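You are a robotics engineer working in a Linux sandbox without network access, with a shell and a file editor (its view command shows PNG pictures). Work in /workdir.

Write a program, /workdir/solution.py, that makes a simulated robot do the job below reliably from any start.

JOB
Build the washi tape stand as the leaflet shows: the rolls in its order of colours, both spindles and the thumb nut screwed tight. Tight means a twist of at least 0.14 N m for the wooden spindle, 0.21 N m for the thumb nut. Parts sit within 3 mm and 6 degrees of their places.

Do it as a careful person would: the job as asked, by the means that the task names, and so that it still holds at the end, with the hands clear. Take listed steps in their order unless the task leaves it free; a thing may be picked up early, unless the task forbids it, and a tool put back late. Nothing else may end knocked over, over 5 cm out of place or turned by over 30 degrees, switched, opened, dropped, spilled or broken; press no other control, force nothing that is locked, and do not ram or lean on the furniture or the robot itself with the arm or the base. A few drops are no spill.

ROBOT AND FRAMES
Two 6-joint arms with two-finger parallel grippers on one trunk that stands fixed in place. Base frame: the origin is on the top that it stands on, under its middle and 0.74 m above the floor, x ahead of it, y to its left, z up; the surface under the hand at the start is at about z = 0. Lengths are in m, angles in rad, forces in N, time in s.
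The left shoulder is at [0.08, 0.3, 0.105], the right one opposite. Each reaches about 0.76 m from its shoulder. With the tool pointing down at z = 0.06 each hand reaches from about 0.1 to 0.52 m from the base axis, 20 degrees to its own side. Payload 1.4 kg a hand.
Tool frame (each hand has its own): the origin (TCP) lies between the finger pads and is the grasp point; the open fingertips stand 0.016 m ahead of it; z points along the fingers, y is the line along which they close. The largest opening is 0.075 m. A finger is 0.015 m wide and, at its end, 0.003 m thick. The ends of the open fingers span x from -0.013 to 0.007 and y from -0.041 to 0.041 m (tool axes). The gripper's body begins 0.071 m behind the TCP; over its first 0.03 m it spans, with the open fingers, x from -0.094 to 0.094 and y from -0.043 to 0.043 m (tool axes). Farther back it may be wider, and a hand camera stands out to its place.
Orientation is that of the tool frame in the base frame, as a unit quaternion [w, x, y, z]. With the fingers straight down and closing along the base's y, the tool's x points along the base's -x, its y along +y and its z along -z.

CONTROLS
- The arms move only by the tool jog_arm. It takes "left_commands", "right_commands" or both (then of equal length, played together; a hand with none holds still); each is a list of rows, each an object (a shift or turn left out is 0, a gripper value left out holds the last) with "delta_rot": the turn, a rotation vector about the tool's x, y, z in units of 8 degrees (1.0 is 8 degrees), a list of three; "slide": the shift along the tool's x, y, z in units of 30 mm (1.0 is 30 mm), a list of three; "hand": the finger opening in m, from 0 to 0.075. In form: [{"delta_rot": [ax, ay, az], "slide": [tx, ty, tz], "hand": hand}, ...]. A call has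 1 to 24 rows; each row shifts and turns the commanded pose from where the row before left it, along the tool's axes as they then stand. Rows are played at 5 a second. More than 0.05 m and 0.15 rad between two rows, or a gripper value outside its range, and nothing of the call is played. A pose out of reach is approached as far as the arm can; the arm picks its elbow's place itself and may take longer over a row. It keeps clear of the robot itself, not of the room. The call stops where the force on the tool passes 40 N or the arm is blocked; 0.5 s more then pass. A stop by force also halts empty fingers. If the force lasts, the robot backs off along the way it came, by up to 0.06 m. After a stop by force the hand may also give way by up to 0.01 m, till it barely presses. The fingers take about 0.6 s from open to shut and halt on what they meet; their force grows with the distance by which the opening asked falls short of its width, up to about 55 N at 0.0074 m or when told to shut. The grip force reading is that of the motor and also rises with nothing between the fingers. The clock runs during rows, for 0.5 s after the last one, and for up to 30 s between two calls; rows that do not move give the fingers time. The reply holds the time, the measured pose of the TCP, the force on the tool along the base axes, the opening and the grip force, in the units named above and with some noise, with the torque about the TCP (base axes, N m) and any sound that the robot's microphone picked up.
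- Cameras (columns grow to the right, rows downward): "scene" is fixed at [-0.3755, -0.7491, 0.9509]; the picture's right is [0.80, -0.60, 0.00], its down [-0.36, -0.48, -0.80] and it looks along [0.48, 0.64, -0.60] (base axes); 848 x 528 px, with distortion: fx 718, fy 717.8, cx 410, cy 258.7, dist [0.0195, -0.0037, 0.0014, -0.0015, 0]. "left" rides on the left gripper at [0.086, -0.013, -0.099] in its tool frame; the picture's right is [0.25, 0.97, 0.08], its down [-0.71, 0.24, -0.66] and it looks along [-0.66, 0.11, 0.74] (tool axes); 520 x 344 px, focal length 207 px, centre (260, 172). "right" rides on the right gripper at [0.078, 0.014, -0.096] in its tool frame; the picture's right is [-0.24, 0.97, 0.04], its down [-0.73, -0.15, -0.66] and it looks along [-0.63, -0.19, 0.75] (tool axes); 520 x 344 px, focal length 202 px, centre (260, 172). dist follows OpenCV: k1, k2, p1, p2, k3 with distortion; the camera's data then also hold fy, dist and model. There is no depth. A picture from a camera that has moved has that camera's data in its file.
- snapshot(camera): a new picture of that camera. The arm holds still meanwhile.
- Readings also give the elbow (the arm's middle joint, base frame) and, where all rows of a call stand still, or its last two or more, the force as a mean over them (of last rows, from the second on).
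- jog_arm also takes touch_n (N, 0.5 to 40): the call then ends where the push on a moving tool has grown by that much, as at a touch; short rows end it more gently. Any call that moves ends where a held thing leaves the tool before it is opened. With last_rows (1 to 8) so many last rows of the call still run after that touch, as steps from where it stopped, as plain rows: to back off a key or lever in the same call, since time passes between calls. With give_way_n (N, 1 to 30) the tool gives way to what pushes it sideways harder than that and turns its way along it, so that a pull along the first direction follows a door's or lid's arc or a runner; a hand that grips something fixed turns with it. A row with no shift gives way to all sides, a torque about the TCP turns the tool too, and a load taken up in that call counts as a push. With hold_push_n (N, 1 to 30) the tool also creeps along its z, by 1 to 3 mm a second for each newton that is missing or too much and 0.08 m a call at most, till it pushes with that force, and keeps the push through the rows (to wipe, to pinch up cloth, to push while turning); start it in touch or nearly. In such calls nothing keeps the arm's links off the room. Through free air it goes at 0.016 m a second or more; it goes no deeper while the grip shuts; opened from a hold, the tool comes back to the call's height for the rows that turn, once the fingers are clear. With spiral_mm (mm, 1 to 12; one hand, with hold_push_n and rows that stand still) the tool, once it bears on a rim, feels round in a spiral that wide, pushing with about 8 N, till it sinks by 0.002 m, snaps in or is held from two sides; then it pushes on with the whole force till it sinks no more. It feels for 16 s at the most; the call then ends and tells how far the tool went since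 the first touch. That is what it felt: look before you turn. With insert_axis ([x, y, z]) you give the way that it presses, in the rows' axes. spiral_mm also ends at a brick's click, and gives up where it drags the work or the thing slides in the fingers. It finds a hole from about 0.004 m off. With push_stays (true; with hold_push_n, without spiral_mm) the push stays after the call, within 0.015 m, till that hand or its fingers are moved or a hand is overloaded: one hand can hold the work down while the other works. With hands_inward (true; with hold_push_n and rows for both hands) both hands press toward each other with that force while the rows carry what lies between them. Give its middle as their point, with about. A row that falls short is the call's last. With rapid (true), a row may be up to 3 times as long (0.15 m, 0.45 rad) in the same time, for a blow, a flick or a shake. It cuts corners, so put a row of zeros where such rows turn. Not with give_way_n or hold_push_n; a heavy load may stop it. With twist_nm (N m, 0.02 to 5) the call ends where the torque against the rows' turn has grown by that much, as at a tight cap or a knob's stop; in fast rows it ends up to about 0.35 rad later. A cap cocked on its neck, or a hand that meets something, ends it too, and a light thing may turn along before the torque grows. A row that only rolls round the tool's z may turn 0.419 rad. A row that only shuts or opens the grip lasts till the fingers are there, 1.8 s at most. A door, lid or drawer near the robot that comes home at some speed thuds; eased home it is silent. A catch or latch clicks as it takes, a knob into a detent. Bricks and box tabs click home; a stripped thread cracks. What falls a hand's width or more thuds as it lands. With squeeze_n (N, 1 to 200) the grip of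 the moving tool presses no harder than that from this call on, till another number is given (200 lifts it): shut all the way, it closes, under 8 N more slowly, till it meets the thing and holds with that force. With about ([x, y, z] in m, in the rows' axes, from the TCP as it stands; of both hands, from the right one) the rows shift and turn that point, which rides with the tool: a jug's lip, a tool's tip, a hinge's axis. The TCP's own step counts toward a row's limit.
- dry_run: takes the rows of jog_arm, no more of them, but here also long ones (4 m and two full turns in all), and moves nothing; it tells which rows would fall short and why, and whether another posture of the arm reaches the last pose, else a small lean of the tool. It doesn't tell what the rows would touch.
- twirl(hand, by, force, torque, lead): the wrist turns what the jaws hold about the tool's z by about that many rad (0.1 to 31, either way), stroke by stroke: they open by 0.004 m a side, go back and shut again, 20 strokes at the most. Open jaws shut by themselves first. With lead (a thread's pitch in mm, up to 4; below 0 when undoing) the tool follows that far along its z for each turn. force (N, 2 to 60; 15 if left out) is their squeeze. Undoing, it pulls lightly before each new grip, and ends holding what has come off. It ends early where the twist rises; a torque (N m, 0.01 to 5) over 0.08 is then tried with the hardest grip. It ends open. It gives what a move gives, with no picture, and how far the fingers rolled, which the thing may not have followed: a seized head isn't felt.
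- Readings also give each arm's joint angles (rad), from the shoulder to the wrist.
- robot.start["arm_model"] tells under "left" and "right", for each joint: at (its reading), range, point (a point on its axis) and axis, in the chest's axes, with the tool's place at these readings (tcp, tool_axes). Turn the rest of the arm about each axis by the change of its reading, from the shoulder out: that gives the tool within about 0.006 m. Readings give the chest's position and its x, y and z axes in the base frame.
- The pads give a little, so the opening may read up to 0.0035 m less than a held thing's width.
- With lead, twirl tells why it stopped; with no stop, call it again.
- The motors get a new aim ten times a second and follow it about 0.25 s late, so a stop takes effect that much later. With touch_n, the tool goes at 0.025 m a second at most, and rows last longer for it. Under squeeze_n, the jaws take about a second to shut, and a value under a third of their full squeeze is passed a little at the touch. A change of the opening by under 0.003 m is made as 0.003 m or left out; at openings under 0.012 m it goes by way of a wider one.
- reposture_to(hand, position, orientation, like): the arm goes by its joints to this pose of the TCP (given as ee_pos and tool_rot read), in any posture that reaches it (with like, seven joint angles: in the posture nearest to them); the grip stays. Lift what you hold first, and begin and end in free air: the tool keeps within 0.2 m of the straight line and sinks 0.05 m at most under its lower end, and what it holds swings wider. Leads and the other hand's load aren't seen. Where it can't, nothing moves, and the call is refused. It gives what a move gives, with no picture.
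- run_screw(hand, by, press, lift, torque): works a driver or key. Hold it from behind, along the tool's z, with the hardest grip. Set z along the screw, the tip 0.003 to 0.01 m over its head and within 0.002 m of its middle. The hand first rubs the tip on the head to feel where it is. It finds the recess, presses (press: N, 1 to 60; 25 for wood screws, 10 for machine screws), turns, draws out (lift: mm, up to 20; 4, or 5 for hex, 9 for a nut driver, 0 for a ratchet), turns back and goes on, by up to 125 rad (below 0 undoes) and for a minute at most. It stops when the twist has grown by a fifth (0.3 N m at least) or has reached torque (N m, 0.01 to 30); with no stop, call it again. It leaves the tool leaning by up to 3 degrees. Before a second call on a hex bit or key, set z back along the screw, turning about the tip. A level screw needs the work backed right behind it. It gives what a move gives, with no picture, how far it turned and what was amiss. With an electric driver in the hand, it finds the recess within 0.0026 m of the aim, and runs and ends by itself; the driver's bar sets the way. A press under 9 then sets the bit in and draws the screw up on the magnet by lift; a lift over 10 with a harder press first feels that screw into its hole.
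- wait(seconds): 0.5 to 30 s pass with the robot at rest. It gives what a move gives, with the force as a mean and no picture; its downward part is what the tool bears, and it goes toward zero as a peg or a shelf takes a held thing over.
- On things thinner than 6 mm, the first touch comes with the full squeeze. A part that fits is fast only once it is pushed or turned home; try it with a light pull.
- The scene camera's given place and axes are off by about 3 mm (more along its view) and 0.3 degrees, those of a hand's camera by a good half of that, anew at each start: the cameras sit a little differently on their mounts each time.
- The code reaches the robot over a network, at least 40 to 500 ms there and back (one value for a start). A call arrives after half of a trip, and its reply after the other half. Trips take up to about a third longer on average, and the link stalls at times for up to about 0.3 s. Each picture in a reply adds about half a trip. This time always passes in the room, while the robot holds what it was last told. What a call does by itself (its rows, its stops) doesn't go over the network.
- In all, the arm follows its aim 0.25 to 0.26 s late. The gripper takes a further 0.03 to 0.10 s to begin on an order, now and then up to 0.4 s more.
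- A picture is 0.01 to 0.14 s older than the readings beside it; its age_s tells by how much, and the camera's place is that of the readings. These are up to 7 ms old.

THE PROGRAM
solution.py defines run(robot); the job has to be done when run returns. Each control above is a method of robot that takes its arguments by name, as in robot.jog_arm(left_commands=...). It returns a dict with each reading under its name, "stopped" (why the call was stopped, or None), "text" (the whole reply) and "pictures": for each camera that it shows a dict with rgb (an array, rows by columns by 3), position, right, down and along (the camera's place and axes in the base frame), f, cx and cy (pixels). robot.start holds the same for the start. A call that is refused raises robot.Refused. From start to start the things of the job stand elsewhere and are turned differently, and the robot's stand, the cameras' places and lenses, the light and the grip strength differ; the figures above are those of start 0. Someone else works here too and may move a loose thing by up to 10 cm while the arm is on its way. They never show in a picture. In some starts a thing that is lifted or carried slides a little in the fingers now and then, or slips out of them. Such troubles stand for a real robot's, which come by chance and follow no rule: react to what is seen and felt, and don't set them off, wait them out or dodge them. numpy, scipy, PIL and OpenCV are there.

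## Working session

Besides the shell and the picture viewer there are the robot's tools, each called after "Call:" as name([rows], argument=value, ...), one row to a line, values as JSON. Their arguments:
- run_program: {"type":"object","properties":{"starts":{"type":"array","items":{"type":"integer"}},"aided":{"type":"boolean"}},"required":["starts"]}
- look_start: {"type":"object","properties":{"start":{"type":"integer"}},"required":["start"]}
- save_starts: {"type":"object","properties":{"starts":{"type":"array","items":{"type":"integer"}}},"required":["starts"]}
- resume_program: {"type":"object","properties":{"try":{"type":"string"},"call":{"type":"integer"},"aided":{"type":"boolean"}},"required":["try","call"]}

Start 0 reads:
time: 0.0
left_ee_pos: [0.398, 0.2941, 0.1141]
left_tool_rot: [-0.003, 0.001, 1.0, -0.005]
left_wrist_force: [0.2, 0.2, -0.2]
left_moment: [-0.02, 0.02, 0.02]
left_finger_gap: 0.075
left_finger_force: 0.1
left_joint angles: [0.01, 0.436, 0.0, 1.337, 1.375, 1.56, 0.01]
left_elbow: [0.1909, 0.2989, 0.3441]
right_ee_pos: [0.4008, -0.2951, 0.1195]
right_tool_rot: [-0.005, -0.009, 1.0, 0.005]
right_wrist_force: [-0.7, -0.6, -0.3]
right_moment: [-0.03, 0.0, 0.02]
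right_finger_gap: 0.075
right_finger_force: 0.1
right_joint angles: [0.01, 0.454, 0.0, 1.29, 1.408, 1.56, -0.007]
right_elbow: [0.1961, -0.299, 0.342]
chest position: [0.0001, 0.0, 0.1049]
chest axes: [[1.0, 0.0, 0.0], [0.0, 1.0, 0.0], [0.0, 0.0, 1.0]]
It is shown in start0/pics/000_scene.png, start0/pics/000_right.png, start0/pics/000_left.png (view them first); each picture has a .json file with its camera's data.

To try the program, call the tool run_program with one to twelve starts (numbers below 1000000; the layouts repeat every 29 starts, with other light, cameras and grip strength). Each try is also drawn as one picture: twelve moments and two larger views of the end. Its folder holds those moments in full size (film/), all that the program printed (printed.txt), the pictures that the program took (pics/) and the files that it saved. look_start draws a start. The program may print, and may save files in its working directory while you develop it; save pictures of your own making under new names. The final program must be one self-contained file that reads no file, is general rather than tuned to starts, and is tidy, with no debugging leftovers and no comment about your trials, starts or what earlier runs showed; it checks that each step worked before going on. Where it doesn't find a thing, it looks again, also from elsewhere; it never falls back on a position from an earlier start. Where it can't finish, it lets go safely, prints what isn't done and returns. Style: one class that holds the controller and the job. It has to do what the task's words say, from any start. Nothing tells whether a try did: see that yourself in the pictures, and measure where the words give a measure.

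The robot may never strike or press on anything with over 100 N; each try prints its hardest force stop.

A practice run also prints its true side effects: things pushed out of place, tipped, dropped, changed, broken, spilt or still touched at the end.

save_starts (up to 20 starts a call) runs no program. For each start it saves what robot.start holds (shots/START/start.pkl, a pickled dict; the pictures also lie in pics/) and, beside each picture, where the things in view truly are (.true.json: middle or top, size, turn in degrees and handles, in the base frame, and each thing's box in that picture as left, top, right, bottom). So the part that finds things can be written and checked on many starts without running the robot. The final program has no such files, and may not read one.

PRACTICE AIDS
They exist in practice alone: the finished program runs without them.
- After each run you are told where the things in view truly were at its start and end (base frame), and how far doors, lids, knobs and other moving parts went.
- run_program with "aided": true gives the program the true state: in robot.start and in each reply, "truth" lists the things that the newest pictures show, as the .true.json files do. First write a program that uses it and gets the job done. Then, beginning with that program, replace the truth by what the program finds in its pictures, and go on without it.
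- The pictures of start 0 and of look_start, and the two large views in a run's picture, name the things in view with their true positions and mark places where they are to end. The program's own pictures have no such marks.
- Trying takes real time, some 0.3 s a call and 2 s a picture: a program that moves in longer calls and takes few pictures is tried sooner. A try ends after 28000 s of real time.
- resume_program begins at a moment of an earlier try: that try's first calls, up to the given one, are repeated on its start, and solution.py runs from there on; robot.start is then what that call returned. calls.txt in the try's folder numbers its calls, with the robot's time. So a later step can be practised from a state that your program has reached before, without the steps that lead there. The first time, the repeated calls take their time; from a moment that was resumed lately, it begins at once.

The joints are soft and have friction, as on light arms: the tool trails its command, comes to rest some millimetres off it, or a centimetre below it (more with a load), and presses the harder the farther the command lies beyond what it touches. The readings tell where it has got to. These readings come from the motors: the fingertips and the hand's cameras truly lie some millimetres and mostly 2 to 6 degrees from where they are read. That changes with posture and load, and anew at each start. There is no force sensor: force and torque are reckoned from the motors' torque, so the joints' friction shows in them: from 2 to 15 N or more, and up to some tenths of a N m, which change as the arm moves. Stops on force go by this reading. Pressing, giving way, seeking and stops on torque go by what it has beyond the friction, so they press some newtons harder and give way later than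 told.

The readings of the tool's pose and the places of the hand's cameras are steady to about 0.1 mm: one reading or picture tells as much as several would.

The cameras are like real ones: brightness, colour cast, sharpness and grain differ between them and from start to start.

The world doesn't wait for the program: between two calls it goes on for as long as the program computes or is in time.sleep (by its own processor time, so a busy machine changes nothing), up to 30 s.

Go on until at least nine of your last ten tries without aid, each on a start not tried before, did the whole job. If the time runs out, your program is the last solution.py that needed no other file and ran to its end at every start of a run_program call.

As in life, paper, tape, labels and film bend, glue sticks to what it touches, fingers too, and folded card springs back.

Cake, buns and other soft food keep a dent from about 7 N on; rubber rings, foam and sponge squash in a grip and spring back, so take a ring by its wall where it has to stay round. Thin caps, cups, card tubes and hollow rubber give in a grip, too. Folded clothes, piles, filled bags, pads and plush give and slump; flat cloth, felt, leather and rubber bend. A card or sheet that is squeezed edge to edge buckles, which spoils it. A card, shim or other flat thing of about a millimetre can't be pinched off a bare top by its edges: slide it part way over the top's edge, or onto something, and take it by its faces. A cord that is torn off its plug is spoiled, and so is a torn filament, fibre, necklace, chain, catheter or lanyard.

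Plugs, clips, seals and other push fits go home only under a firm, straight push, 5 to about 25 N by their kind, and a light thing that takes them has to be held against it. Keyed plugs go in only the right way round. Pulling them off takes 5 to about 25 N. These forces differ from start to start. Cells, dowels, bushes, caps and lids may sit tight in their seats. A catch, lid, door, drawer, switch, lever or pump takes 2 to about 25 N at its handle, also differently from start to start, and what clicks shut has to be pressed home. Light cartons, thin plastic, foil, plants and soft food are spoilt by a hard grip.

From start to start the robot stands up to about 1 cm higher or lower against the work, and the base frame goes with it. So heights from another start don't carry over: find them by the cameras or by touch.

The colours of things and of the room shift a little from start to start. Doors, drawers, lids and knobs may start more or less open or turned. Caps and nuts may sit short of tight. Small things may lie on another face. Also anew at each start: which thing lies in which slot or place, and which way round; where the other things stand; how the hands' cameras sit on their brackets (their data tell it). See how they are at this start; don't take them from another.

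```bash
cd /workdir && ls -laR . | head -50 && cat start0/pics/*.json && nproc && free -g && python3 -c "import cv2, scipy, numpy; print(cv2.__version__, scipy.__version__, numpy.__version__)"; pip list 2>/dev/null
```

```text
.:
total 16
drwxr-xr-x  4 agent agent 4096 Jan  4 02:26 .
drwxr-xr-x 22 root  root  4096 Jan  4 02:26 ..
drwxr-xr-x  2 agent agent 4096 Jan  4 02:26 pics
drwxr-xr-x  3 agent agent 4096 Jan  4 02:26 start0

./pics:
total 8
drwxr-xr-x 2 agent agent 4096 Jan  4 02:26 .
drwxr-xr-x 4 agent agent 4096 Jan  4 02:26 ..

./start0:
total 12
drwxr-xr-x 3 agent agent 4096 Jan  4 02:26 .
drwxr-xr-x 4 agent agent 4096 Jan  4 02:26 ..
drwxr-xr-x 2 agent agent 4096 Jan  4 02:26 pics

./start0/pics:
total 1304
drwxr-xr-x 2 agent agent   4096 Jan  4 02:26 .
drwxr-xr-x 3 agent agent   4096 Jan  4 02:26 ..
-rw-r--r-- 1 agent agent    196 Jan  1  1970 000_left.json
-rw-r--r-- 1 agent agent 293319 Jan  1  1970 000_left.png
-rw-r--r-- 1 agent agent    200 Jan  1  1970 000_right.json
-rw-r--r-- 1 agent agent 257952 Jan  1  1970 000_right.png
-rw-r--r-- 1 agent agent    279 Jan  1  1970 000_scene.json
-rw-r--r-- 1 agent agent 760526 Jan  1  1970 000_scene.png
{"position": [0.313, 0.2817, 0.2128], "right": [-0.246, 0.9653, -0.0885], "down": [0.7135, 0.2422, 0.6575], "along": [0.656, 0.0986, -0.7483], "f": 206.6, "cx": 260.0, "cy": 172.0, "age_s": 0.038}{"position": [0.3229, -0.2818, 0.2166], "right": [0.2247, 0.9738, -0.0332], "down": [0.7427, -0.1491, 0.6528], "along": [0.6308, -0.1713, -0.7568], "f": 202.4, "cx": 260.0, "cy": 172.0, "age_s": 0.03}{"position": [-0.3755, -0.7491, 0.9509], "right": [0.8013, -0.5982, 0.0], "down": [-0.3568, -0.4779, -0.8027], "along": [0.4802, 0.6432, -0.5964], "f": 718.0, "cx": 410.0, "cy": 258.7, "fy": 717.8, "dist": [0.0195, -0.0037, 0.0014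, -0.0015, 0], "model": "radial", "age_s": 0.075}2
               total        used        free      shared  buff/cache   available
Mem:               3           0           3           0           0           3
Swap:              0           0           0
4.12.0 1.16.1 2.3.5
```

View /workdir/start0/pics/000_scene.png

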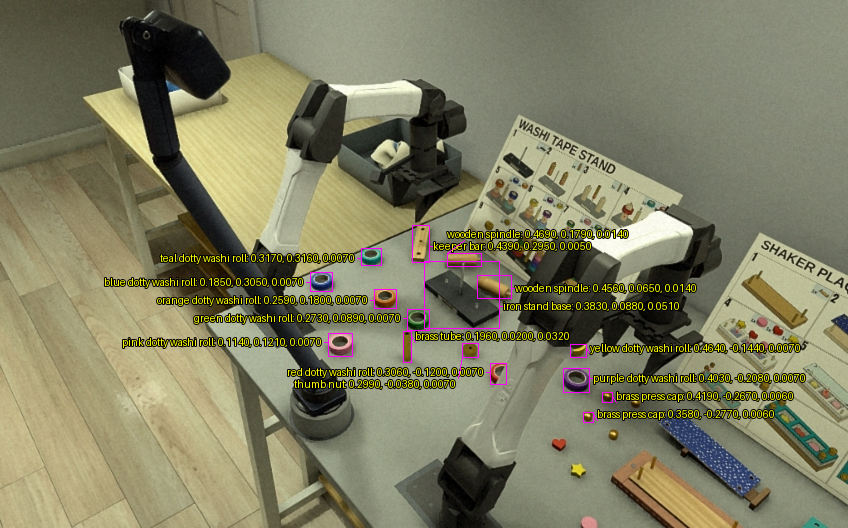

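View /workdir/start0/pics/000_right.png

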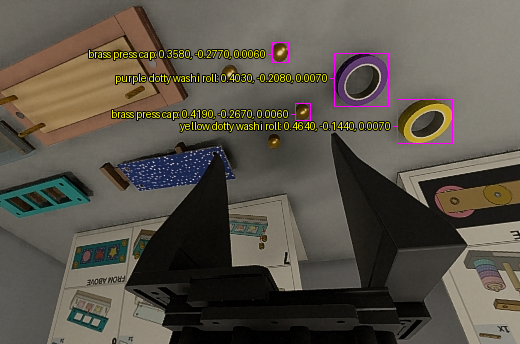

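View /workdir/start0/pics/000_left.png

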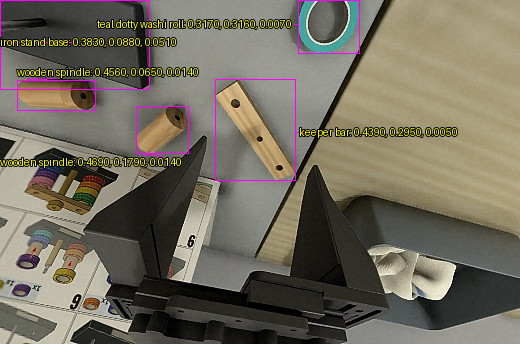

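Call:
save_starts(starts=[0,1,2,3,4,5,6,7,8,9,10,11,12,13,14,15,16,17,18,19])

```text
shots/0: start.pkl, pics/000_scene.true.json, pics/000_right.true.json, pics/000_left.true.json
shots/1: start.pkl, pics/000_scene.true.json, pics/000_right.true.json, pics/000_left.true.json
shots/2: start.pkl, pics/000_scene.true.json, pics/000_right.true.json, pics/000_left.true.json
shots/3: start.pkl, pics/000_scene.true.json, pics/000_right.true.json, pics/000_left.true.json
shots/4: start.pkl, pics/000_scene.true.json, pics/000_right.true.json, pics/000_left.true.json
shots/5: start.pkl, pics/000_scene.true.json, pics/000_right.true.json, pics/000_left.true.json
shots/6: start.pkl, pics/000_scene.true.json, pics/000_right.true.json, pics/000_left.true.json
shots/7: start.pkl, pics/000_scene.true.json, pics/000_right.true.json, pics/000_left.true.json
shots/8: start.pkl, pics/000_scene.true.json, pics/000_right.true.json, pics/000_left.true.json
shots/9: start.pkl, pics/000_scene.true.json, pics/000_right.true.json, pics/000_left.true.json
shots/10: start.pkl, pics/000_scene.true.json, pics/000_right.true.json, pics/000_left.true.json
shots/11: start.pkl, pics/000_scene.true.json, pics/000_right.true.json, pics/000_left.true.json
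shots/12: start.pkl, pics/000_scene.true.json, pics/000_right.true.json, pics/000_left.true.json
shots/13: start.pkl, pics/000_scene.true.json, pics/000_right.true.json, pics/000_left.true.json
shots/14: start.pkl, pics/000_scene.true.json, pics/000_right.true.json, pics/000_left.true.json
shots/15: start.pkl, pics/000_scene.true.json, pics/000_right.true.json, pics/000_left.true.json
shots/16: start.pkl, pics/000_scene.true.json, pics/000_right.true.json, pics/000_left.true.json
shots/17: start.pkl, pics/000_scene.true.json, pics/000_right.true.json, pics/000_left.true.json
shots/18: start.pkl, pics/000_scene.true.json, pics/000_right.true.json, pics/000_left.true.json
shots/19: start.pkl, pics/000_scene.true.json, pics/000_right.true.json, pics/000_left.true.json
```

Call:
look_start(start=1)

```text
time: 0.0
left_ee_pos: [0.3985, 0.2944, 0.1103]
left_tool_rot: [-0.003, 0.0, 1.0, -0.006]
left_wrist_force: [-0.1, 0.4, -0.2]
left_moment: [0.01, 0.02, -0.01]
left_finger_gap: 0.0749
left_finger_force: 0.0
left_joint angles: [0.009, 0.436, 0.0, 1.349, 1.361, 1.557, 0.01]
left_elbow: [0.1921, 0.2989, 0.3441]
right_ee_pos: [0.3981, -0.2948, 0.1202]
right_tool_rot: [-0.012, 0.002, 1.0, 0.005]
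right_wrist_force: [0.5, 0.4, 0.3]
right_moment: [0.02, -0.01, 0.01]
right_finger_gap: 0.0749
right_finger_force: 0.1
right_joint angles: [0.009, 0.456, 0.0, 1.286, 1.422, 1.56, 0.012]
right_elbow: [0.1959, -0.299, 0.3419]
chest position: [0.0002, -0.0001, 0.1049]
chest axes: [[1.0, 0.0, 0.0], [0.0, 1.0, 0.0], [0.0, 0.0, 1.0]]
pictures: runs/002_start1/pics/000_scene.png, runs/002_start1/pics/000_right.png, runs/002_start1/pics/000_left.png
```

```bash
cd /workdir && ls shots/0 shots/0/pics && python3 -c "
import json,pickle
for c in ['scene']:
    d=json.load(open(f'shots/0/pics/000_{c}.true.json'))
    print(type(d))
    if isinstance(d,dict):
        for k,v in d.items():
            if isinstance(v,list):
                for x in v: print(k,x)
            else: print(k,v)
    else:
        for x in d: print(x)
s=pickle.load(open('shots/0/start.pkl','rb'))
for k,v in s.items():
    if k=='pictures':
        for c,p in v.items(): print(c,{a:(b if a!='rgb' else b.shape) for a,b in p.items()})
    else: print(k,v)
"
```

```text
shots/0:
pics
start.pkl

shots/0/pics:
000_left.json
000_left.png
000_left.true.json
000_right.json
000_right.png
000_right.true.json
000_scene.json
000_scene.png
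000_scene.true.json
<class 'dict'>
time_s 0.0
things {'name': 'iron stand base', 'centre': [0.383, 0.088, 0.051], 'size': [0.16, 0.07, 0.102], 'yaw': -91.0, 'tilt': 0, 'foot_top_z': [0.0, 0.102], 'box': [424, 261, 499, 328]}
things {'name': 'brass tube', 'centre': [0.196, 0.02, 0.032], 'size': [0.014, 0.014, 0.065], 'yaw': -101.0, 'tilt': 0, 'foot_top_z': [0.0, 0.064], 'box': [403, 331, 411, 362]}
things {'name': 'red dotty washi roll', 'centre': [0.306, -0.12, 0.007], 'size': [0.044, 0.043, 0.015], 'yaw': -158.0, 'tilt': 0, 'foot_top_z': [0.0, 0.015], 'box': [490, 363, 506, 384]}
things {'name': 'orange dotty washi roll', 'centre': [0.259, 0.18, 0.007], 'size': [0.044, 0.043, 0.015], 'yaw': 52.0, 'tilt': 0, 'foot_top_z': [0.0, 0.015], 'box': [374, 289, 396, 308]}
things {'name': 'yellow dotty washi roll', 'centre': [0.464, -0.144, 0.007], 'size': [0.044, 0.043, 0.015], 'yaw': -161.0, 'tilt': 0, 'foot_top_z': [0.0, 0.015], 'box': [570, 344, 586, 357]}
things {'name': 'green dotty washi roll', 'centre': [0.273, 0.089, 0.007], 'size': [0.044, 0.043, 0.015], 'yaw': -131.0, 'tilt': 0, 'foot_top_z': [0.0, 0.015], 'box': [407, 309, 429, 330]}
things {'name': 'teal dotty washi roll', 'centre': [0.317, 0.316, 0.007], 'size': [0.044, 0.043, 0.015], 'yaw': 39.0, 'tilt': 0, 'foot_top_z': [0.0, 0.015], 'box': [361, 248, 381, 265]}
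things {'name': 'blue dotty washi roll', 'centre': [0.185, 0.305, 0.007], 'size': [0.044, 0.043, 0.015], 'yaw': 26.0, 'tilt': 0, 'foot_top_z': [0.0, 0.015], 'box': [310, 272, 332, 291]}
things {'name': 'purple dotty washi roll', 'centre': [0.403, -0.208, 0.007], 'size': [0.044, 0.043, 0.015], 'yaw': -76.0, 'tilt': 0, 'foot_top_z': [0.0, 0.015], 'box': [563, 368, 589, 392]}
things {'name': 'pink dotty washi roll', 'centre': [0.114, 0.121, 0.007], 'size': [0.044, 0.043, 0.015], 'yaw': 125.0, 'tilt': 0, 'foot_top_z': [0.0, 0.015], 'box': [328, 333, 352, 356]}
things {'name': 'keeper bar', 'centre': [0.439, 0.295, 0.005], 'size': [0.13, 0.028, 0.01], 'yaw': -133.0, 'tilt': 0, 'foot_top_z': [0.0, 0.01], 'box': [412, 225, 429, 262]}
things {'name': 'wooden spindle', 'centre': [0.469, 0.179, 0.014], 'size': [0.028, 0.028, 0.073], 'yaw': -38.0, 'tilt': 90, 'foot_top_z': [0.0, 0.028], 'box': [447, 253, 481, 266]}
things {'name': 'wooden spindle', 'centre': [0.456, 0.065, 0.014], 'size': [0.028, 0.028, 0.073], 'yaw': -75.0, 'tilt': 90, 'foot_top_z': [0.0, 0.028], 'box': [477, 275, 511, 298]}
things {'name': 'thumb nut', 'centre': [0.299, -0.038, 0.007], 'size': [0.028, 0.028, 0.014], 'yaw': 114.0, 'tilt': 0, 'foot_top_z': [0.0, 0.014], 'box': [462, 343, 478, 357]}
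things {'name': 'brass press cap', 'centre': [0.419, -0.267, 0.006], 'size': [0.014, 0.014, 0.013], 'yaw': 86.0, 'tilt': 0, 'foot_top_z': [0.0, 0.013], 'box': [602, 392, 612, 402]}
things {'name': 'brass press cap', 'centre': [0.358, -0.277, 0.006], 'size': [0.014, 0.014, 0.013], 'yaw': 116.0, 'tilt': 0, 'foot_top_z': [0.0, 0.013], 'box': [583, 412, 593, 422]}
stopped None
text time: 0.0
left_ee_pos: [0.398, 0.2941, 0.1141]
left_tool_rot: [-0.003, 0.001, 1.0, -0.005]
left_wrist_force: [0.2, 0.2, -0.2]
left_moment: [-0.02, 0.02, 0.02]
left_finger_gap: 0.075
left_finger_force: 0.1
left_joint angles: [0.01, 0.436, 0.0, 1.337, 1.375, 1.56, 0.01]
left_elbow: [0.1909, 0.2989, 0.3441]
right_ee_pos: [0.4008, -0.2951, 0.1195]
right_tool_rot: [-0.005, -0.009, 1.0, 0.005]
right_wrist_force: [-0.7, -0.6, -0.3]
right_moment: [-0.03, 0.0, 0.02]
right_finger_gap: 0.075
right_finger_force: 0.1
right_joint angles: [0.01, 0.454, 0.0, 1.29, 1.408, 1.56, -0.007]
right_elbow: [0.1961, -0.299, 0.342]
chest position: [0.0001, 0.0, 0.1049]
chest axes: [[1.0, 0.0, 0.0], [0.0, 1.0, 0.0], [0.0, 0.0, 1.0]]
time 0.0
left_ee_pos [0.398, 0.2941, 0.1141]
left_tool_rot [-0.003, 0.001, 1.0, -0.005]
left_wrist_force [0.2, 0.2, -0.2]
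left_moment [-0.02, 0.02, 0.02]
left_finger_gap 0.075
left_finger_force 0.1
left_joint angles [0.01, 0.436, 0.0, 1.337, 1.375, 1.56, 0.01]
left_elbow [0.1909, 0.2989, 0.3441]
right_ee_pos [0.4008, -0.2951, 0.1195]
right_tool_rot [-0.005, -0.009, 1.0, 0.005]
right_wrist_force [-0.7, -0.6, -0.3]
right_moment [-0.03, 0.0, 0.02]
right_finger_gap 0.075
right_finger_force 0.1
right_joint angles [0.01, 0.454, 0.0, 1.29, 1.408, 1.56, -0.007]
right_elbow [0.1961, -0.299, 0.342]
chest position [0.0001, 0.0, 0.1049]
chest axes [[1.0, 0.0, 0.0], [0.0, 1.0, 0.0], [0.0, 0.0, 1.0]]
scene {'position': array([-0.3755, -0.7491,  0.9509]), 'right': array([ 0.8013, -0.5982,  0.    ]), 'down': array([-0.3568, -0.4779, -0.8027]), 'along': array([ 0.4802,  0.6432, -0.5964]), 'f': 718.0, 'cx': 410.0, 'cy': 258.7, 'fy': 717.8, 'dist': array([ 0.0195, -0.0037,  0.0014, -0.0015,  0.    ]), 'model': 'radial', 'age_s': 0.075, 'rgb': (528, 848, 3)}
right {'position': array([ 0.3229, -0.2818,  0.2166]), 'right': array([ 0.2247,  0.9738, -0.0332]), 'down': array([ 0.7427, -0.1491,  0.6528]), 'along': array([ 0.6308, -0.1713, -0.7568]), 'f': 202.4, 'cx': 260.0, 'cy': 172.0, 'age_s': 0.03, 'rgb': (344, 520, 3)}
left {'position': array([0.313 , 0.2817, 0.2128]), 'right': array([-0.246 ,  0.9653, -0.0885]), 'down': array([0.7135, 0.2422, 0.6575]), 'along': array([ 0.656 ,  0.0986, -0.7483]), 'f': 206.6, 'cx': 260.0, 'cy': 172.0, 'age_s': 0.038, 'rgb': (344, 520, 3)}
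arm_model {'left': {'at': [0.01065, 0.43546, 0.0, 1.33692, 1.37514, 1.56032, 0.00977], 'range': [[-2.58309, 3.01942], [-1.53589, 2.05949], [0.0, 0.0], [0.03491, 3.05433], [-1.53589, 1.53589], [0.03491, 3.10669], [-2.05949, 2.05949]], 'point': [[0.06, 0.3, -0.0409], [0.08, 0.2998, 0.0], [0.08, 0.2998, 0.0], [0.1914, 0.2986, 0.2394], [0.4434, 0.2959, 0.2491], [0.4825, 0.2955, 0.1749], [0.4428, 0.2955, 0.1398]], 'axis': [[0.0, 0.0, -1.0], [0.0107, 0.9999, 0.0], [0.0, 0.0, 0.0], [0.0107, 0.9999, 0.0], [0.0107, 0.9999, 0.0], [0.9999, -0.0107, -0.006], [0.0061, 0.0103, 0.9999]], 'slides': [False, False, False, False, False, False, False], 'tcp': [0.398, 0.2942, 0.0091], 'tool_axes': [[-1.0, 0.0009, 0.0061], [0.0008, 0.9999, -0.0103], [-0.0061, -0.0103, -0.9999]]}, 'right': {'at': [0.00995, 0.45344, 0.0, 1.29015, 1.40866, 1.55998, -0.00663], 'range': [[-2.58309, 3.01942], [-1.53589, 2.05949], [0.0, 0.0], [0.03491, 3.05433], [-1.53589, 1.53589], [0.03491, 3.10669], [-2.05949, 2.05949]], 'point': [[0.06, -0.3, -0.0409], [0.08, -0.2998, 0.0], [0.08, -0.2998, 0.0], [0.1957, -0.2986, 0.2373], [0.4473, -0.2961, 0.2543], [0.486, -0.2958, 0.1799], [0.4462, -0.2958, 0.145]], 'axis': [[0.0, 0.0, 1.0], [-0.01, 1.0, 0.0], [0.0, 0.0, 0.0], [-0.01, 1.0, 0.0], [-0.01, 1.0, 0.0], [-0.9999, -0.01, 0.0106], [-0.0107, 0.0107, -0.9999]], 'slides': [False, False, False, False, False, False, False], 'tcp': [0.4008, -0.2951, 0.0145], 'tool_axes': [[-0.9998, -0.0166, 0.0105], [-0.0165, 0.9998, 0.0109], [-0.0107, 0.0107, -0.9999]]}}
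```

View /workdir/runs/002_start1/pics/000_scene.png

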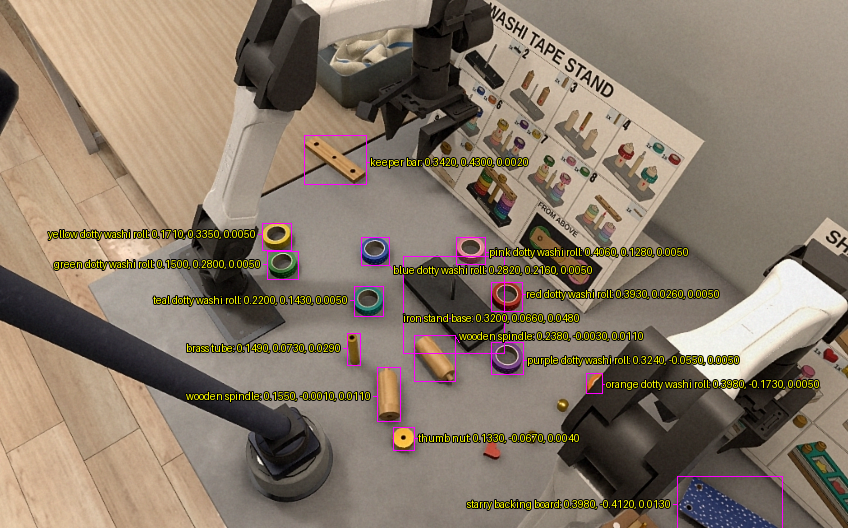

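Call:
save_starts(starts=[20,21,22,23,24,25,26,27,28,29,30,31,32,33,34,35,36,37,38,39])

```text
shots/20: start.pkl, pics/000_scene.true.json, pics/000_right.true.json, pics/000_left.true.json
shots/21: start.pkl, pics/000_scene.true.json, pics/000_right.true.json, pics/000_left.true.json
shots/22: start.pkl, pics/000_scene.true.json, pics/000_right.true.json, pics/000_left.true.json
shots/23: start.pkl, pics/000_scene.true.json, pics/000_right.true.json, pics/000_left.true.json
shots/24: start.pkl, pics/000_scene.true.json, pics/000_right.true.json, pics/000_left.true.json
shots/25: start.pkl, pics/000_scene.true.json, pics/000_right.true.json, pics/000_left.true.json
shots/26: start.pkl, pics/000_scene.true.json, pics/000_right.true.json, pics/000_left.true.json
shots/27: start.pkl, pics/000_scene.true.json, pics/000_right.true.json, pics/000_left.true.json
shots/28: start.pkl, pics/000_scene.true.json, pics/000_right.true.json, pics/000_left.true.json
shots/29: start.pkl, pics/000_scene.true.json, pics/000_right.true.json, pics/000_left.true.json
shots/30: start.pkl, pics/000_scene.true.json, pics/000_right.true.json, pics/000_left.true.json
shots/31: start.pkl, pics/000_scene.true.json, pics/000_right.true.json, pics/000_left.true.json
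shots/32: start.pkl, pics/000_scene.true.json, pics/000_right.true.json, pics/000_left.true.json
shots/33: start.pkl, pics/000_scene.true.json, pics/000_right.true.json, pics/000_left.true.json
shots/34: start.pkl, pics/000_scene.true.json, pics/000_right.true.json, pics/000_left.true.json
shots/35: start.pkl, pics/000_scene.true.json, pics/000_right.true.json, pics/000_left.true.json
shots/36: start.pkl, pics/000_scene.true.json, pics/000_right.true.json, pics/000_left.true.json
shots/37: start.pkl, pics/000_scene.true.json, pics/000_right.true.json, pics/000_left.true.json
shots/38: start.pkl, pics/000_scene.true.json, pics/000_right.true.json, pics/000_left.true.json
shots/39: start.pkl, pics/000_scene.true.json, pics/000_right.true.json, pics/000_left.true.json
```

```bash
cd /workdir && mkdir -p tmp && cat > mont.py <<'E'
import cv2,numpy as np,sys
def mont(files,cols,scale=1.0,labels=None):
    ims=[cv2.imread(f) if isinstance(f,str) else f for f in files]
    ims=[cv2.resize(i,None,fx=scale,fy=scale,interpolation=cv2.INTER_AREA if scale<1 else cv2.INTER_CUBIC) for i in ims]
    h=max(i.shape[0] for i in ims);w=max(i.shape[1] for i in ims)
    rows=(len(ims)+cols-1)//cols
    o=np.zeros((rows*h,cols*w,3),np.uint8)
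    for k,i in enumerate(ims):
        i=i.copy()
        if labels: cv2.putText(i,str(labels[k]),(4,16),0,0.55,(0,255,255),2)
        o[k//cols*h:k//cols*h+i.shape[0],k%cols*w:k%cols*w+i.shape[1]]=i
    return o
E
python3 -c "
from mont import *
cv2.imwrite('tmp/m1.jpg',mont([f'shots/{i}/pics/000_scene.png' for i in range(2,14)],3,0.75,list(range(2,14))))
"
python3 -c "
import json,pickle,numpy as np
for i in range(40):
    s=pickle.load(open(f'shots/{i}/start.pkl','rb'))
    p=s['pictures']
    d=json.load(open(f'shots/{i}/pics/000_scene.true.json'))['things']
    b=[t for t in d if 'base' in t['name']]
    print(i,p['scene']['position'],p['scene']['f'],p['left']['f'],p['right']['f'],p['left']['rgb'].shape,len(d),[(t['centre'],t['yaw']) for t in b])
"
```

```text
0 [-0.3755 -0.7491  0.9509] 718.0 206.6 202.4 (344, 520, 3) 16 [([0.383, 0.088, 0.051], -91.0)]
1 [-0.0796 -0.3852  0.8987] 710.9 186.1 189.4 (344, 520, 3) 16 [([0.32, 0.066, 0.048], 91.0)]
2 [-0.2775  0.8412  1.4831] 732.4 191.8 214.6 (344, 520, 3) 16 [([0.355, 0.038, 0.042], 67.0)]
3 [-0.0872 -0.3701  0.8588] 630.9 202.4 212.9 (344, 520, 3) 16 [([0.315, 0.083, 0.047], -72.0)]
4 [ 0.0172 -0.4752  0.8896] 725.2 202.4 189.2 (344, 520, 3) 16 [([0.347, 0.172, 0.049], -94.0)]
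5 [ 0.1141 -0.1844  0.974 ] 700.9 209.0 217.9 (344, 520, 3) 16 [([0.353, 0.099, 0.042], -78.0)]
6 [-0.1626 -0.3757  0.8704] 656.8 232.8 209.2 (344, 520, 3) 16 [([0.236, 0.112, 0.048], -91.0)]
7 [-0.1662 -0.4622  0.7732] 725.2 222.9 193.0 (344, 520, 3) 16 [([0.305, 0.164, 0.042], 18.0)]
8 [0.0149 0.2467 1.1311] 455.9 196.3 201.8 (344, 520, 3) 16 [([0.33, 0.302, 0.045], -80.0)]
9 [-0.1951 -0.3982  0.8416] 703.9 198.5 194.6 (344, 520, 3) 16 [([0.393, 0.187, 0.043], -66.0)]
10 [-0.0685 -0.5632  0.7724] 703.8 221.7 207.4 (344, 520, 3) 16 [([0.346, 0.083, 0.041], -84.0)]
11 [-0.3587 -0.4699  0.6433] 703.9 192.7 185.6 (344, 520, 3) 16 [([0.348, 0.204, 0.05], 88.0)]
12 [-0.1701  0.9596  0.6751] 573.5 234.7 187.7 (344, 520, 3) 16 [([0.344, 0.345, 0.05], -84.0)]
13 [ 0.0053 -0.389   0.8607] 703.9 196.7 201.0 (344, 520, 3) 16 [([0.284, 0.071, 0.045], 176.0)]
14 [-0.0963 -0.5338  0.6747] 621.6 194.9 185.8 (344, 520, 3) 16 [([0.352, 0.241, 0.043], 35.0)]
15 [-0.1348 -0.4082  0.8185] 710.9 197.8 200.1 (344, 520, 3) 16 [([0.352, 0.358, 0.05], -112.0)]
16 [-0.3038  0.7974  1.4653] 725.2 188.8 231.0 (344, 520, 3) 16 [([0.357, 0.054, 0.048], -101.0)]
17 [-0.1724 -0.3225  0.9326] 732.4 214.9 202.5 (344, 520, 3) 16 [([0.31, 0.231, 0.044], -78.0)]
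18 [-0.2317 -0.3214  0.8381] 662.9 206.7 223.3 (344, 520, 3) 16 [([0.394, 0.044, 0.05], -78.0)]
19 [-0.2651 -0.3874  0.8337] 725.2 205.3 193.1 (344, 520, 3) 16 [([0.306, 0.095, 0.048], -93.0)]
20 [-0.1059 -0.3993  0.8697] 705.8 207.9 232.5 (344, 520, 3) 16 [([0.267, 0.048, 0.043], 173.0)]
21 [ 0.0144 -0.1051  1.0586] 608.1 232.2 186.4 (344, 520, 3) 16 [([0.22, 0.041, 0.041], 2.0)]
22 [ 0.069  -0.4207  0.8434] 707.2 186.7 188.6 (344, 520, 3) 16 [([0.435, 0.019, 0.042], 177.0)]
23 [-0.1147 -0.502   0.8512] 718.0 211.9 186.8 (344, 520, 3) 16 [([0.294, 0.046, 0.043], 171.0)]
24 [-0.3462 -0.4069  0.8108] 703.9 199.3 211.2 (344, 520, 3) 16 [([0.314, 0.346, 0.046], -68.0)]
25 [ 0.0097 -0.3749  0.8856] 679.7 200.6 232.2 (344, 520, 3) 16 [([0.316, 0.116, 0.041], -14.0)]
26 [-0.7086  1.0201  1.1036] 739.8 194.9 222.5 (344, 520, 3) 16 [([0.307, 0.067, 0.043], -87.0)]
27 [-0.5217  0.9416  0.9596] 710.9 201.6 227.3 (344, 520, 3) 16 [([0.301, 0.318, 0.049], -70.0)]
28 [-0.1553 -0.4528  0.8213] 703.9 235.2 199.4 (344, 520, 3) 16 [([0.231, 0.062, 0.048], -10.0)]
29 [-0.1271 -0.6101  1.1915] 718.0 222.7 202.9 (344, 520, 3) 16 [([0.383, 0.088, 0.051], -91.0)]
30 [-0.2743 -0.4453  0.7234] 710.9 193.4 191.5 (344, 520, 3) 16 [([0.32, 0.066, 0.048], 91.0)]
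31 [-0.0238  0.0181  1.3725] 710.9 230.5 199.9 (344, 520, 3) 16 [([0.355, 0.038, 0.042], 67.0)]
32 [0.1109 0.0983 1.0209] 521.5 219.6 186.3 (344, 520, 3) 16 [([0.315, 0.083, 0.047], -72.0)]
33 [-0.0254 -0.5595  0.7951] 662.9 195.8 234.0 (344, 520, 3) 16 [([0.347, 0.172, 0.049], -94.0)]
34 [ 0.0733 -0.4407  0.8476] 718.0 215.2 186.7 (344, 520, 3) 16 [([0.353, 0.099, 0.042], -78.0)]
35 [-0.4948  0.6743  0.9822] 696.9 217.0 190.8 (344, 520, 3) 16 [([0.236, 0.112, 0.048], -91.0)]
36 [-0.163  -0.3318  0.871 ] 710.9 215.0 187.9 (344, 520, 3) 16 [([0.305, 0.164, 0.042], 18.0)]
37 [0.0039 0.1066 1.1334] 633.6 192.3 226.9 (344, 520, 3) 16 [([0.33, 0.302, 0.045], -80.0)]
38 [-0.1082 -0.4211  0.8731] 718.0 226.0 229.4 (344, 520, 3) 16 [([0.393, 0.187, 0.043], -66.0)]
39 [-0.333  -0.734   1.5169] 696.9 228.0 198.7 (344, 520, 3) 16 [([0.346, 0.083, 0.041], -84.0)]
```

View /workdir/tmp/m1.jpg

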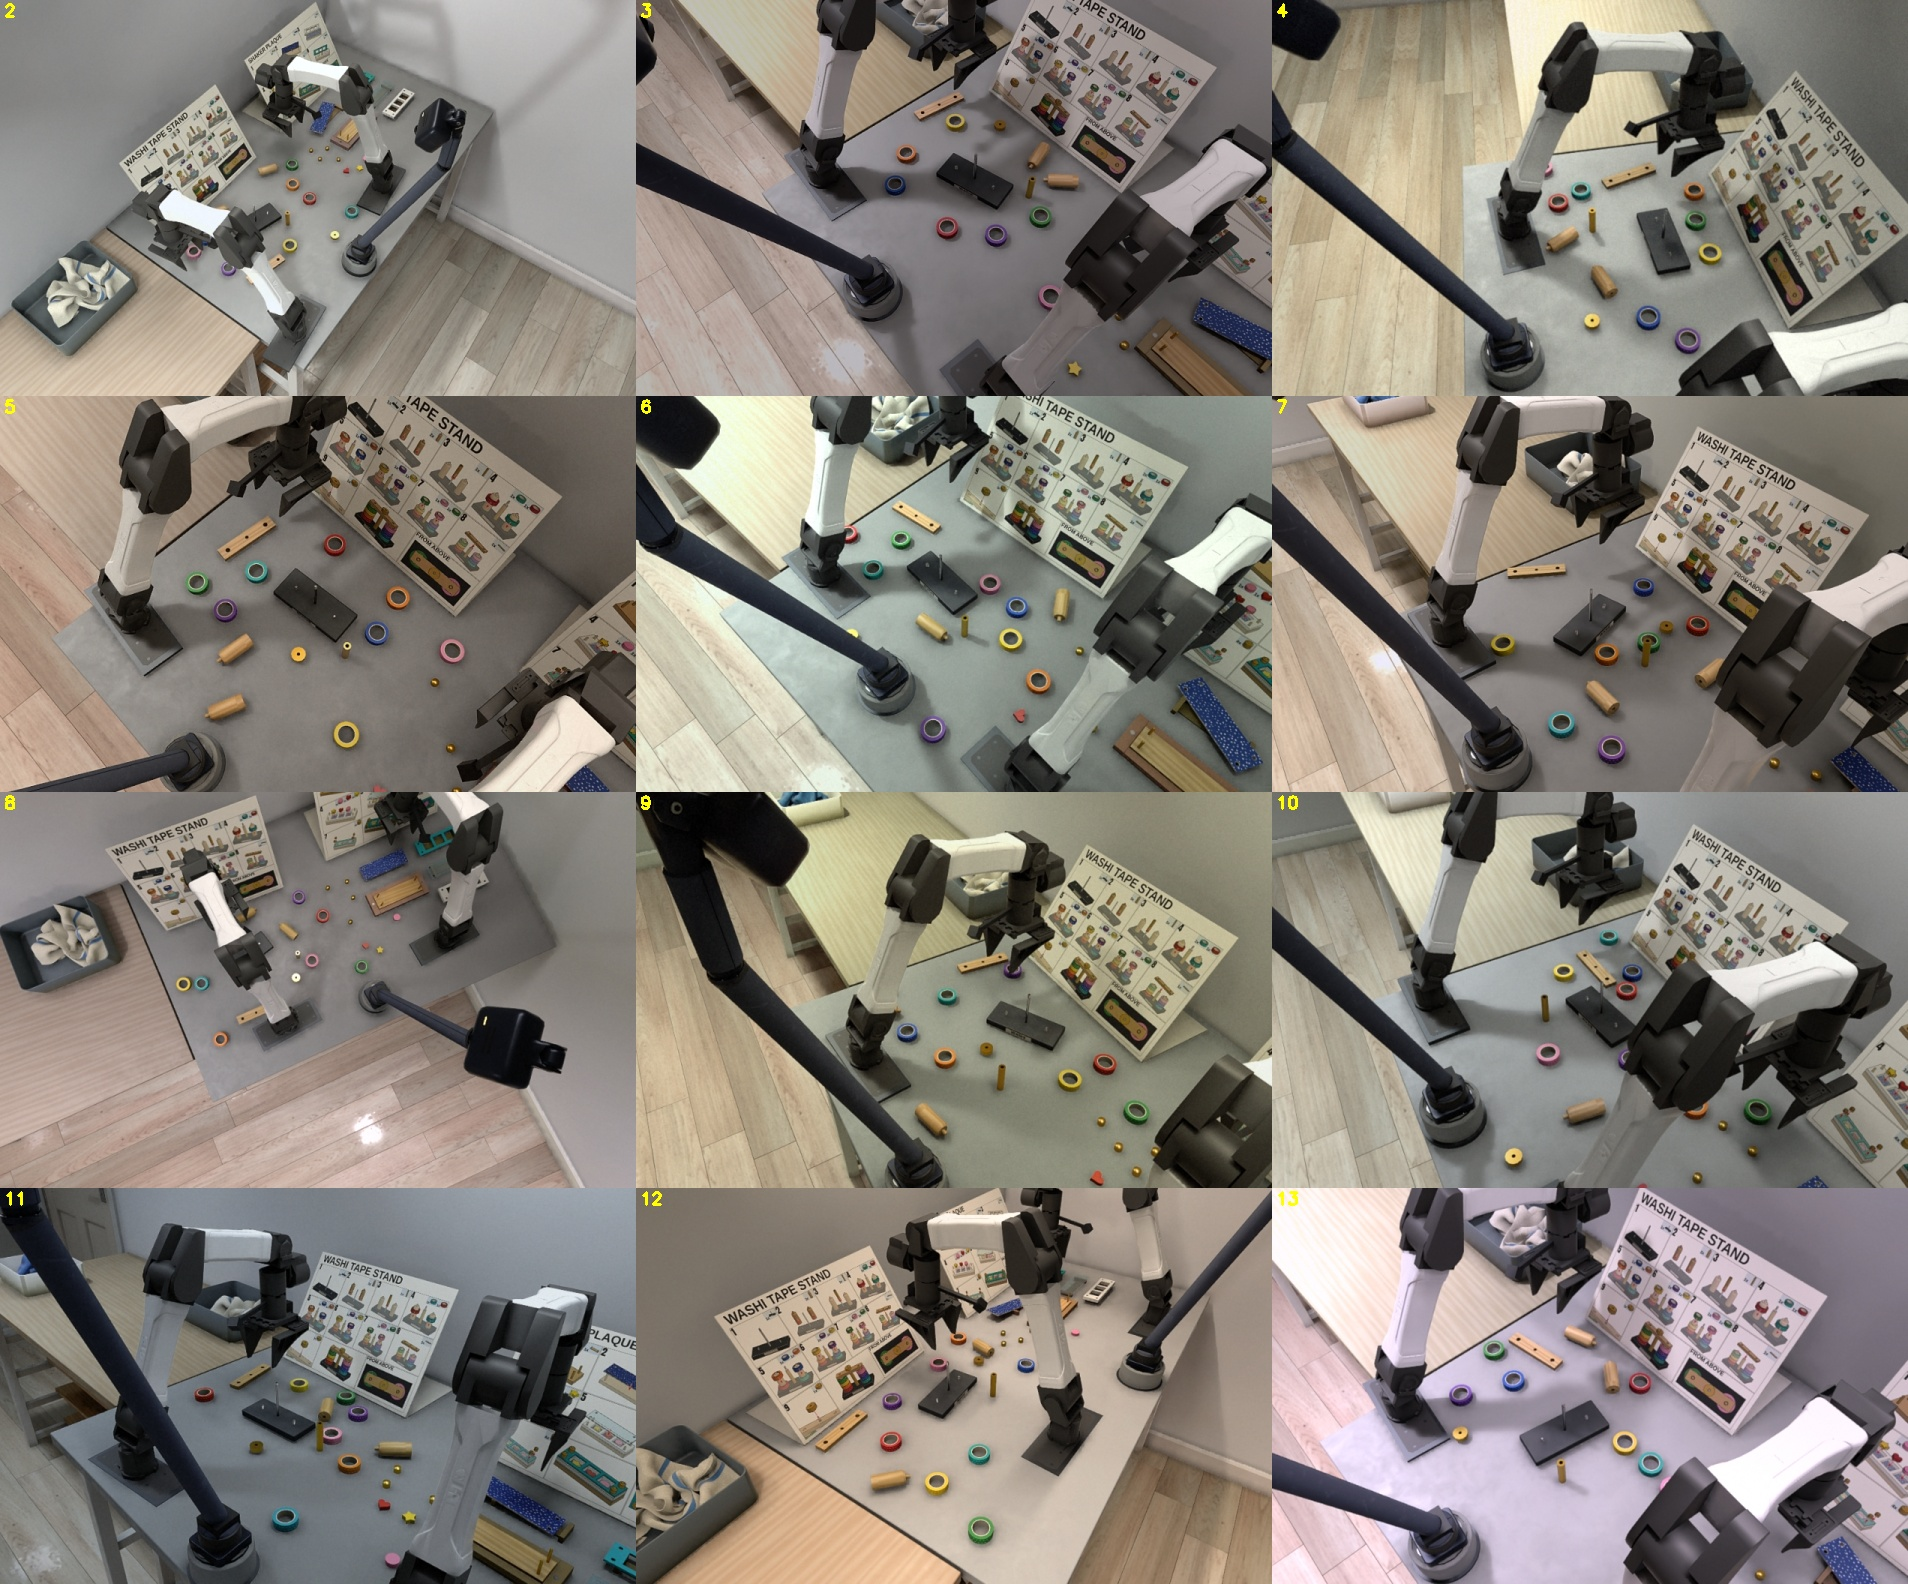

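```bash
cd /workdir && cat > tr.py <<'E'
import json,pickle,numpy as np
def truth(i):
    out=[]
    for j in [i%29,i%29+29,i%29+58]:
      for c in ['scene','left','right']:
        try: d=json.load(open(f'shots/{j}/pics/000_{c}.true.json'))['things']
        except FileNotFoundError: continue
        for t in d:
            if not any(o['name']==t['name'] and np.linalg.norm(np.subtract(o['centre'][:2],t['centre'][:2]))<0.005 for o in out): out.append(t)
    return out
E
python3 -c "
from tr import *
import cv2,collections
im=np.full((1400,1900,3),255,np.uint8)
def P(x,y): return (int(1000-y*1500),int(1100-x*1500))
for v in np.arange(-0.6,0.7,0.1):
    cv2.line(im,P(v,-0.6),P(v,0.6),(220,220,220));cv2.line(im,P(-0.1,v),P(0.7,v),(220,220,220))
    cv2.putText(im,'%.1f'%v,P(v,0.65),0,0.5,(0,0,0));cv2.putText(im,'%.1f'%v,P(-0.12,v),0,0.5,(0,0,0))
cv2.circle(im,P(0.06,0.3),40,(0,0,0),2);cv2.circle(im,P(0.06,-0.3),40,(0,0,0),2)
names=collections.Counter()
for i in range(29):
    T=truth(i)
    for t in T:
        n=t['name'];names[(n,t['tilt'])]+=1
        c={'base':(0,0,0),'tube':(0,160,200),'roll':(255,0,0),'bar':(0,160,0),'spindle':(0,0,255),'nut':(255,0,255)}.get(n.split()[-1],(170,170,170))
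        cv2.circle(im,P(*t['centre'][:2]),6,c,-1);cv2.putText(im,str(i),P(t['centre'][0],t['centre'][1]-0.005),0,0.4,c)
for k,v in sorted(names.items()): print(k,v)
cv2.imwrite('tmp/lay.png',im)
"
python3 -c "
from mont import *
a=cv2.imread('shots/5/pics/000_scene.png')[0:300,400:760]
b=cv2.imread('shots/13/pics/000_scene.png')[0:330,400:760]
cv2.imwrite('tmp/m2.png',mont([a,b],2,2.6))
"
```

```text
('blue dotty washi roll', 0) 27
('brass press cap', 0) 40
('brass tube', 0) 29
('clear pane', 0) 2
('green dotty washi roll', 0) 29
('iron stand base', 0) 29
('keeper bar', 0) 29
('orange dotty washi roll', 0) 29
('pink dotty washi roll', 0) 29
('plaque back', 0) 6
('purple dotty washi roll', 0) 29
('red dotty washi roll', 0) 29
('shaker plaque leaflet', 0) 2
('starry backing board', 0) 7
('starry backing board', 5) 1
('starry backing board', 6) 3
('teal dotty washi roll', 0) 29
('teal front frame', 0) 4
('thumb nut', 0) 27
('wooden spindle', 90) 58
('yellow dotty washi roll', 0) 29
```

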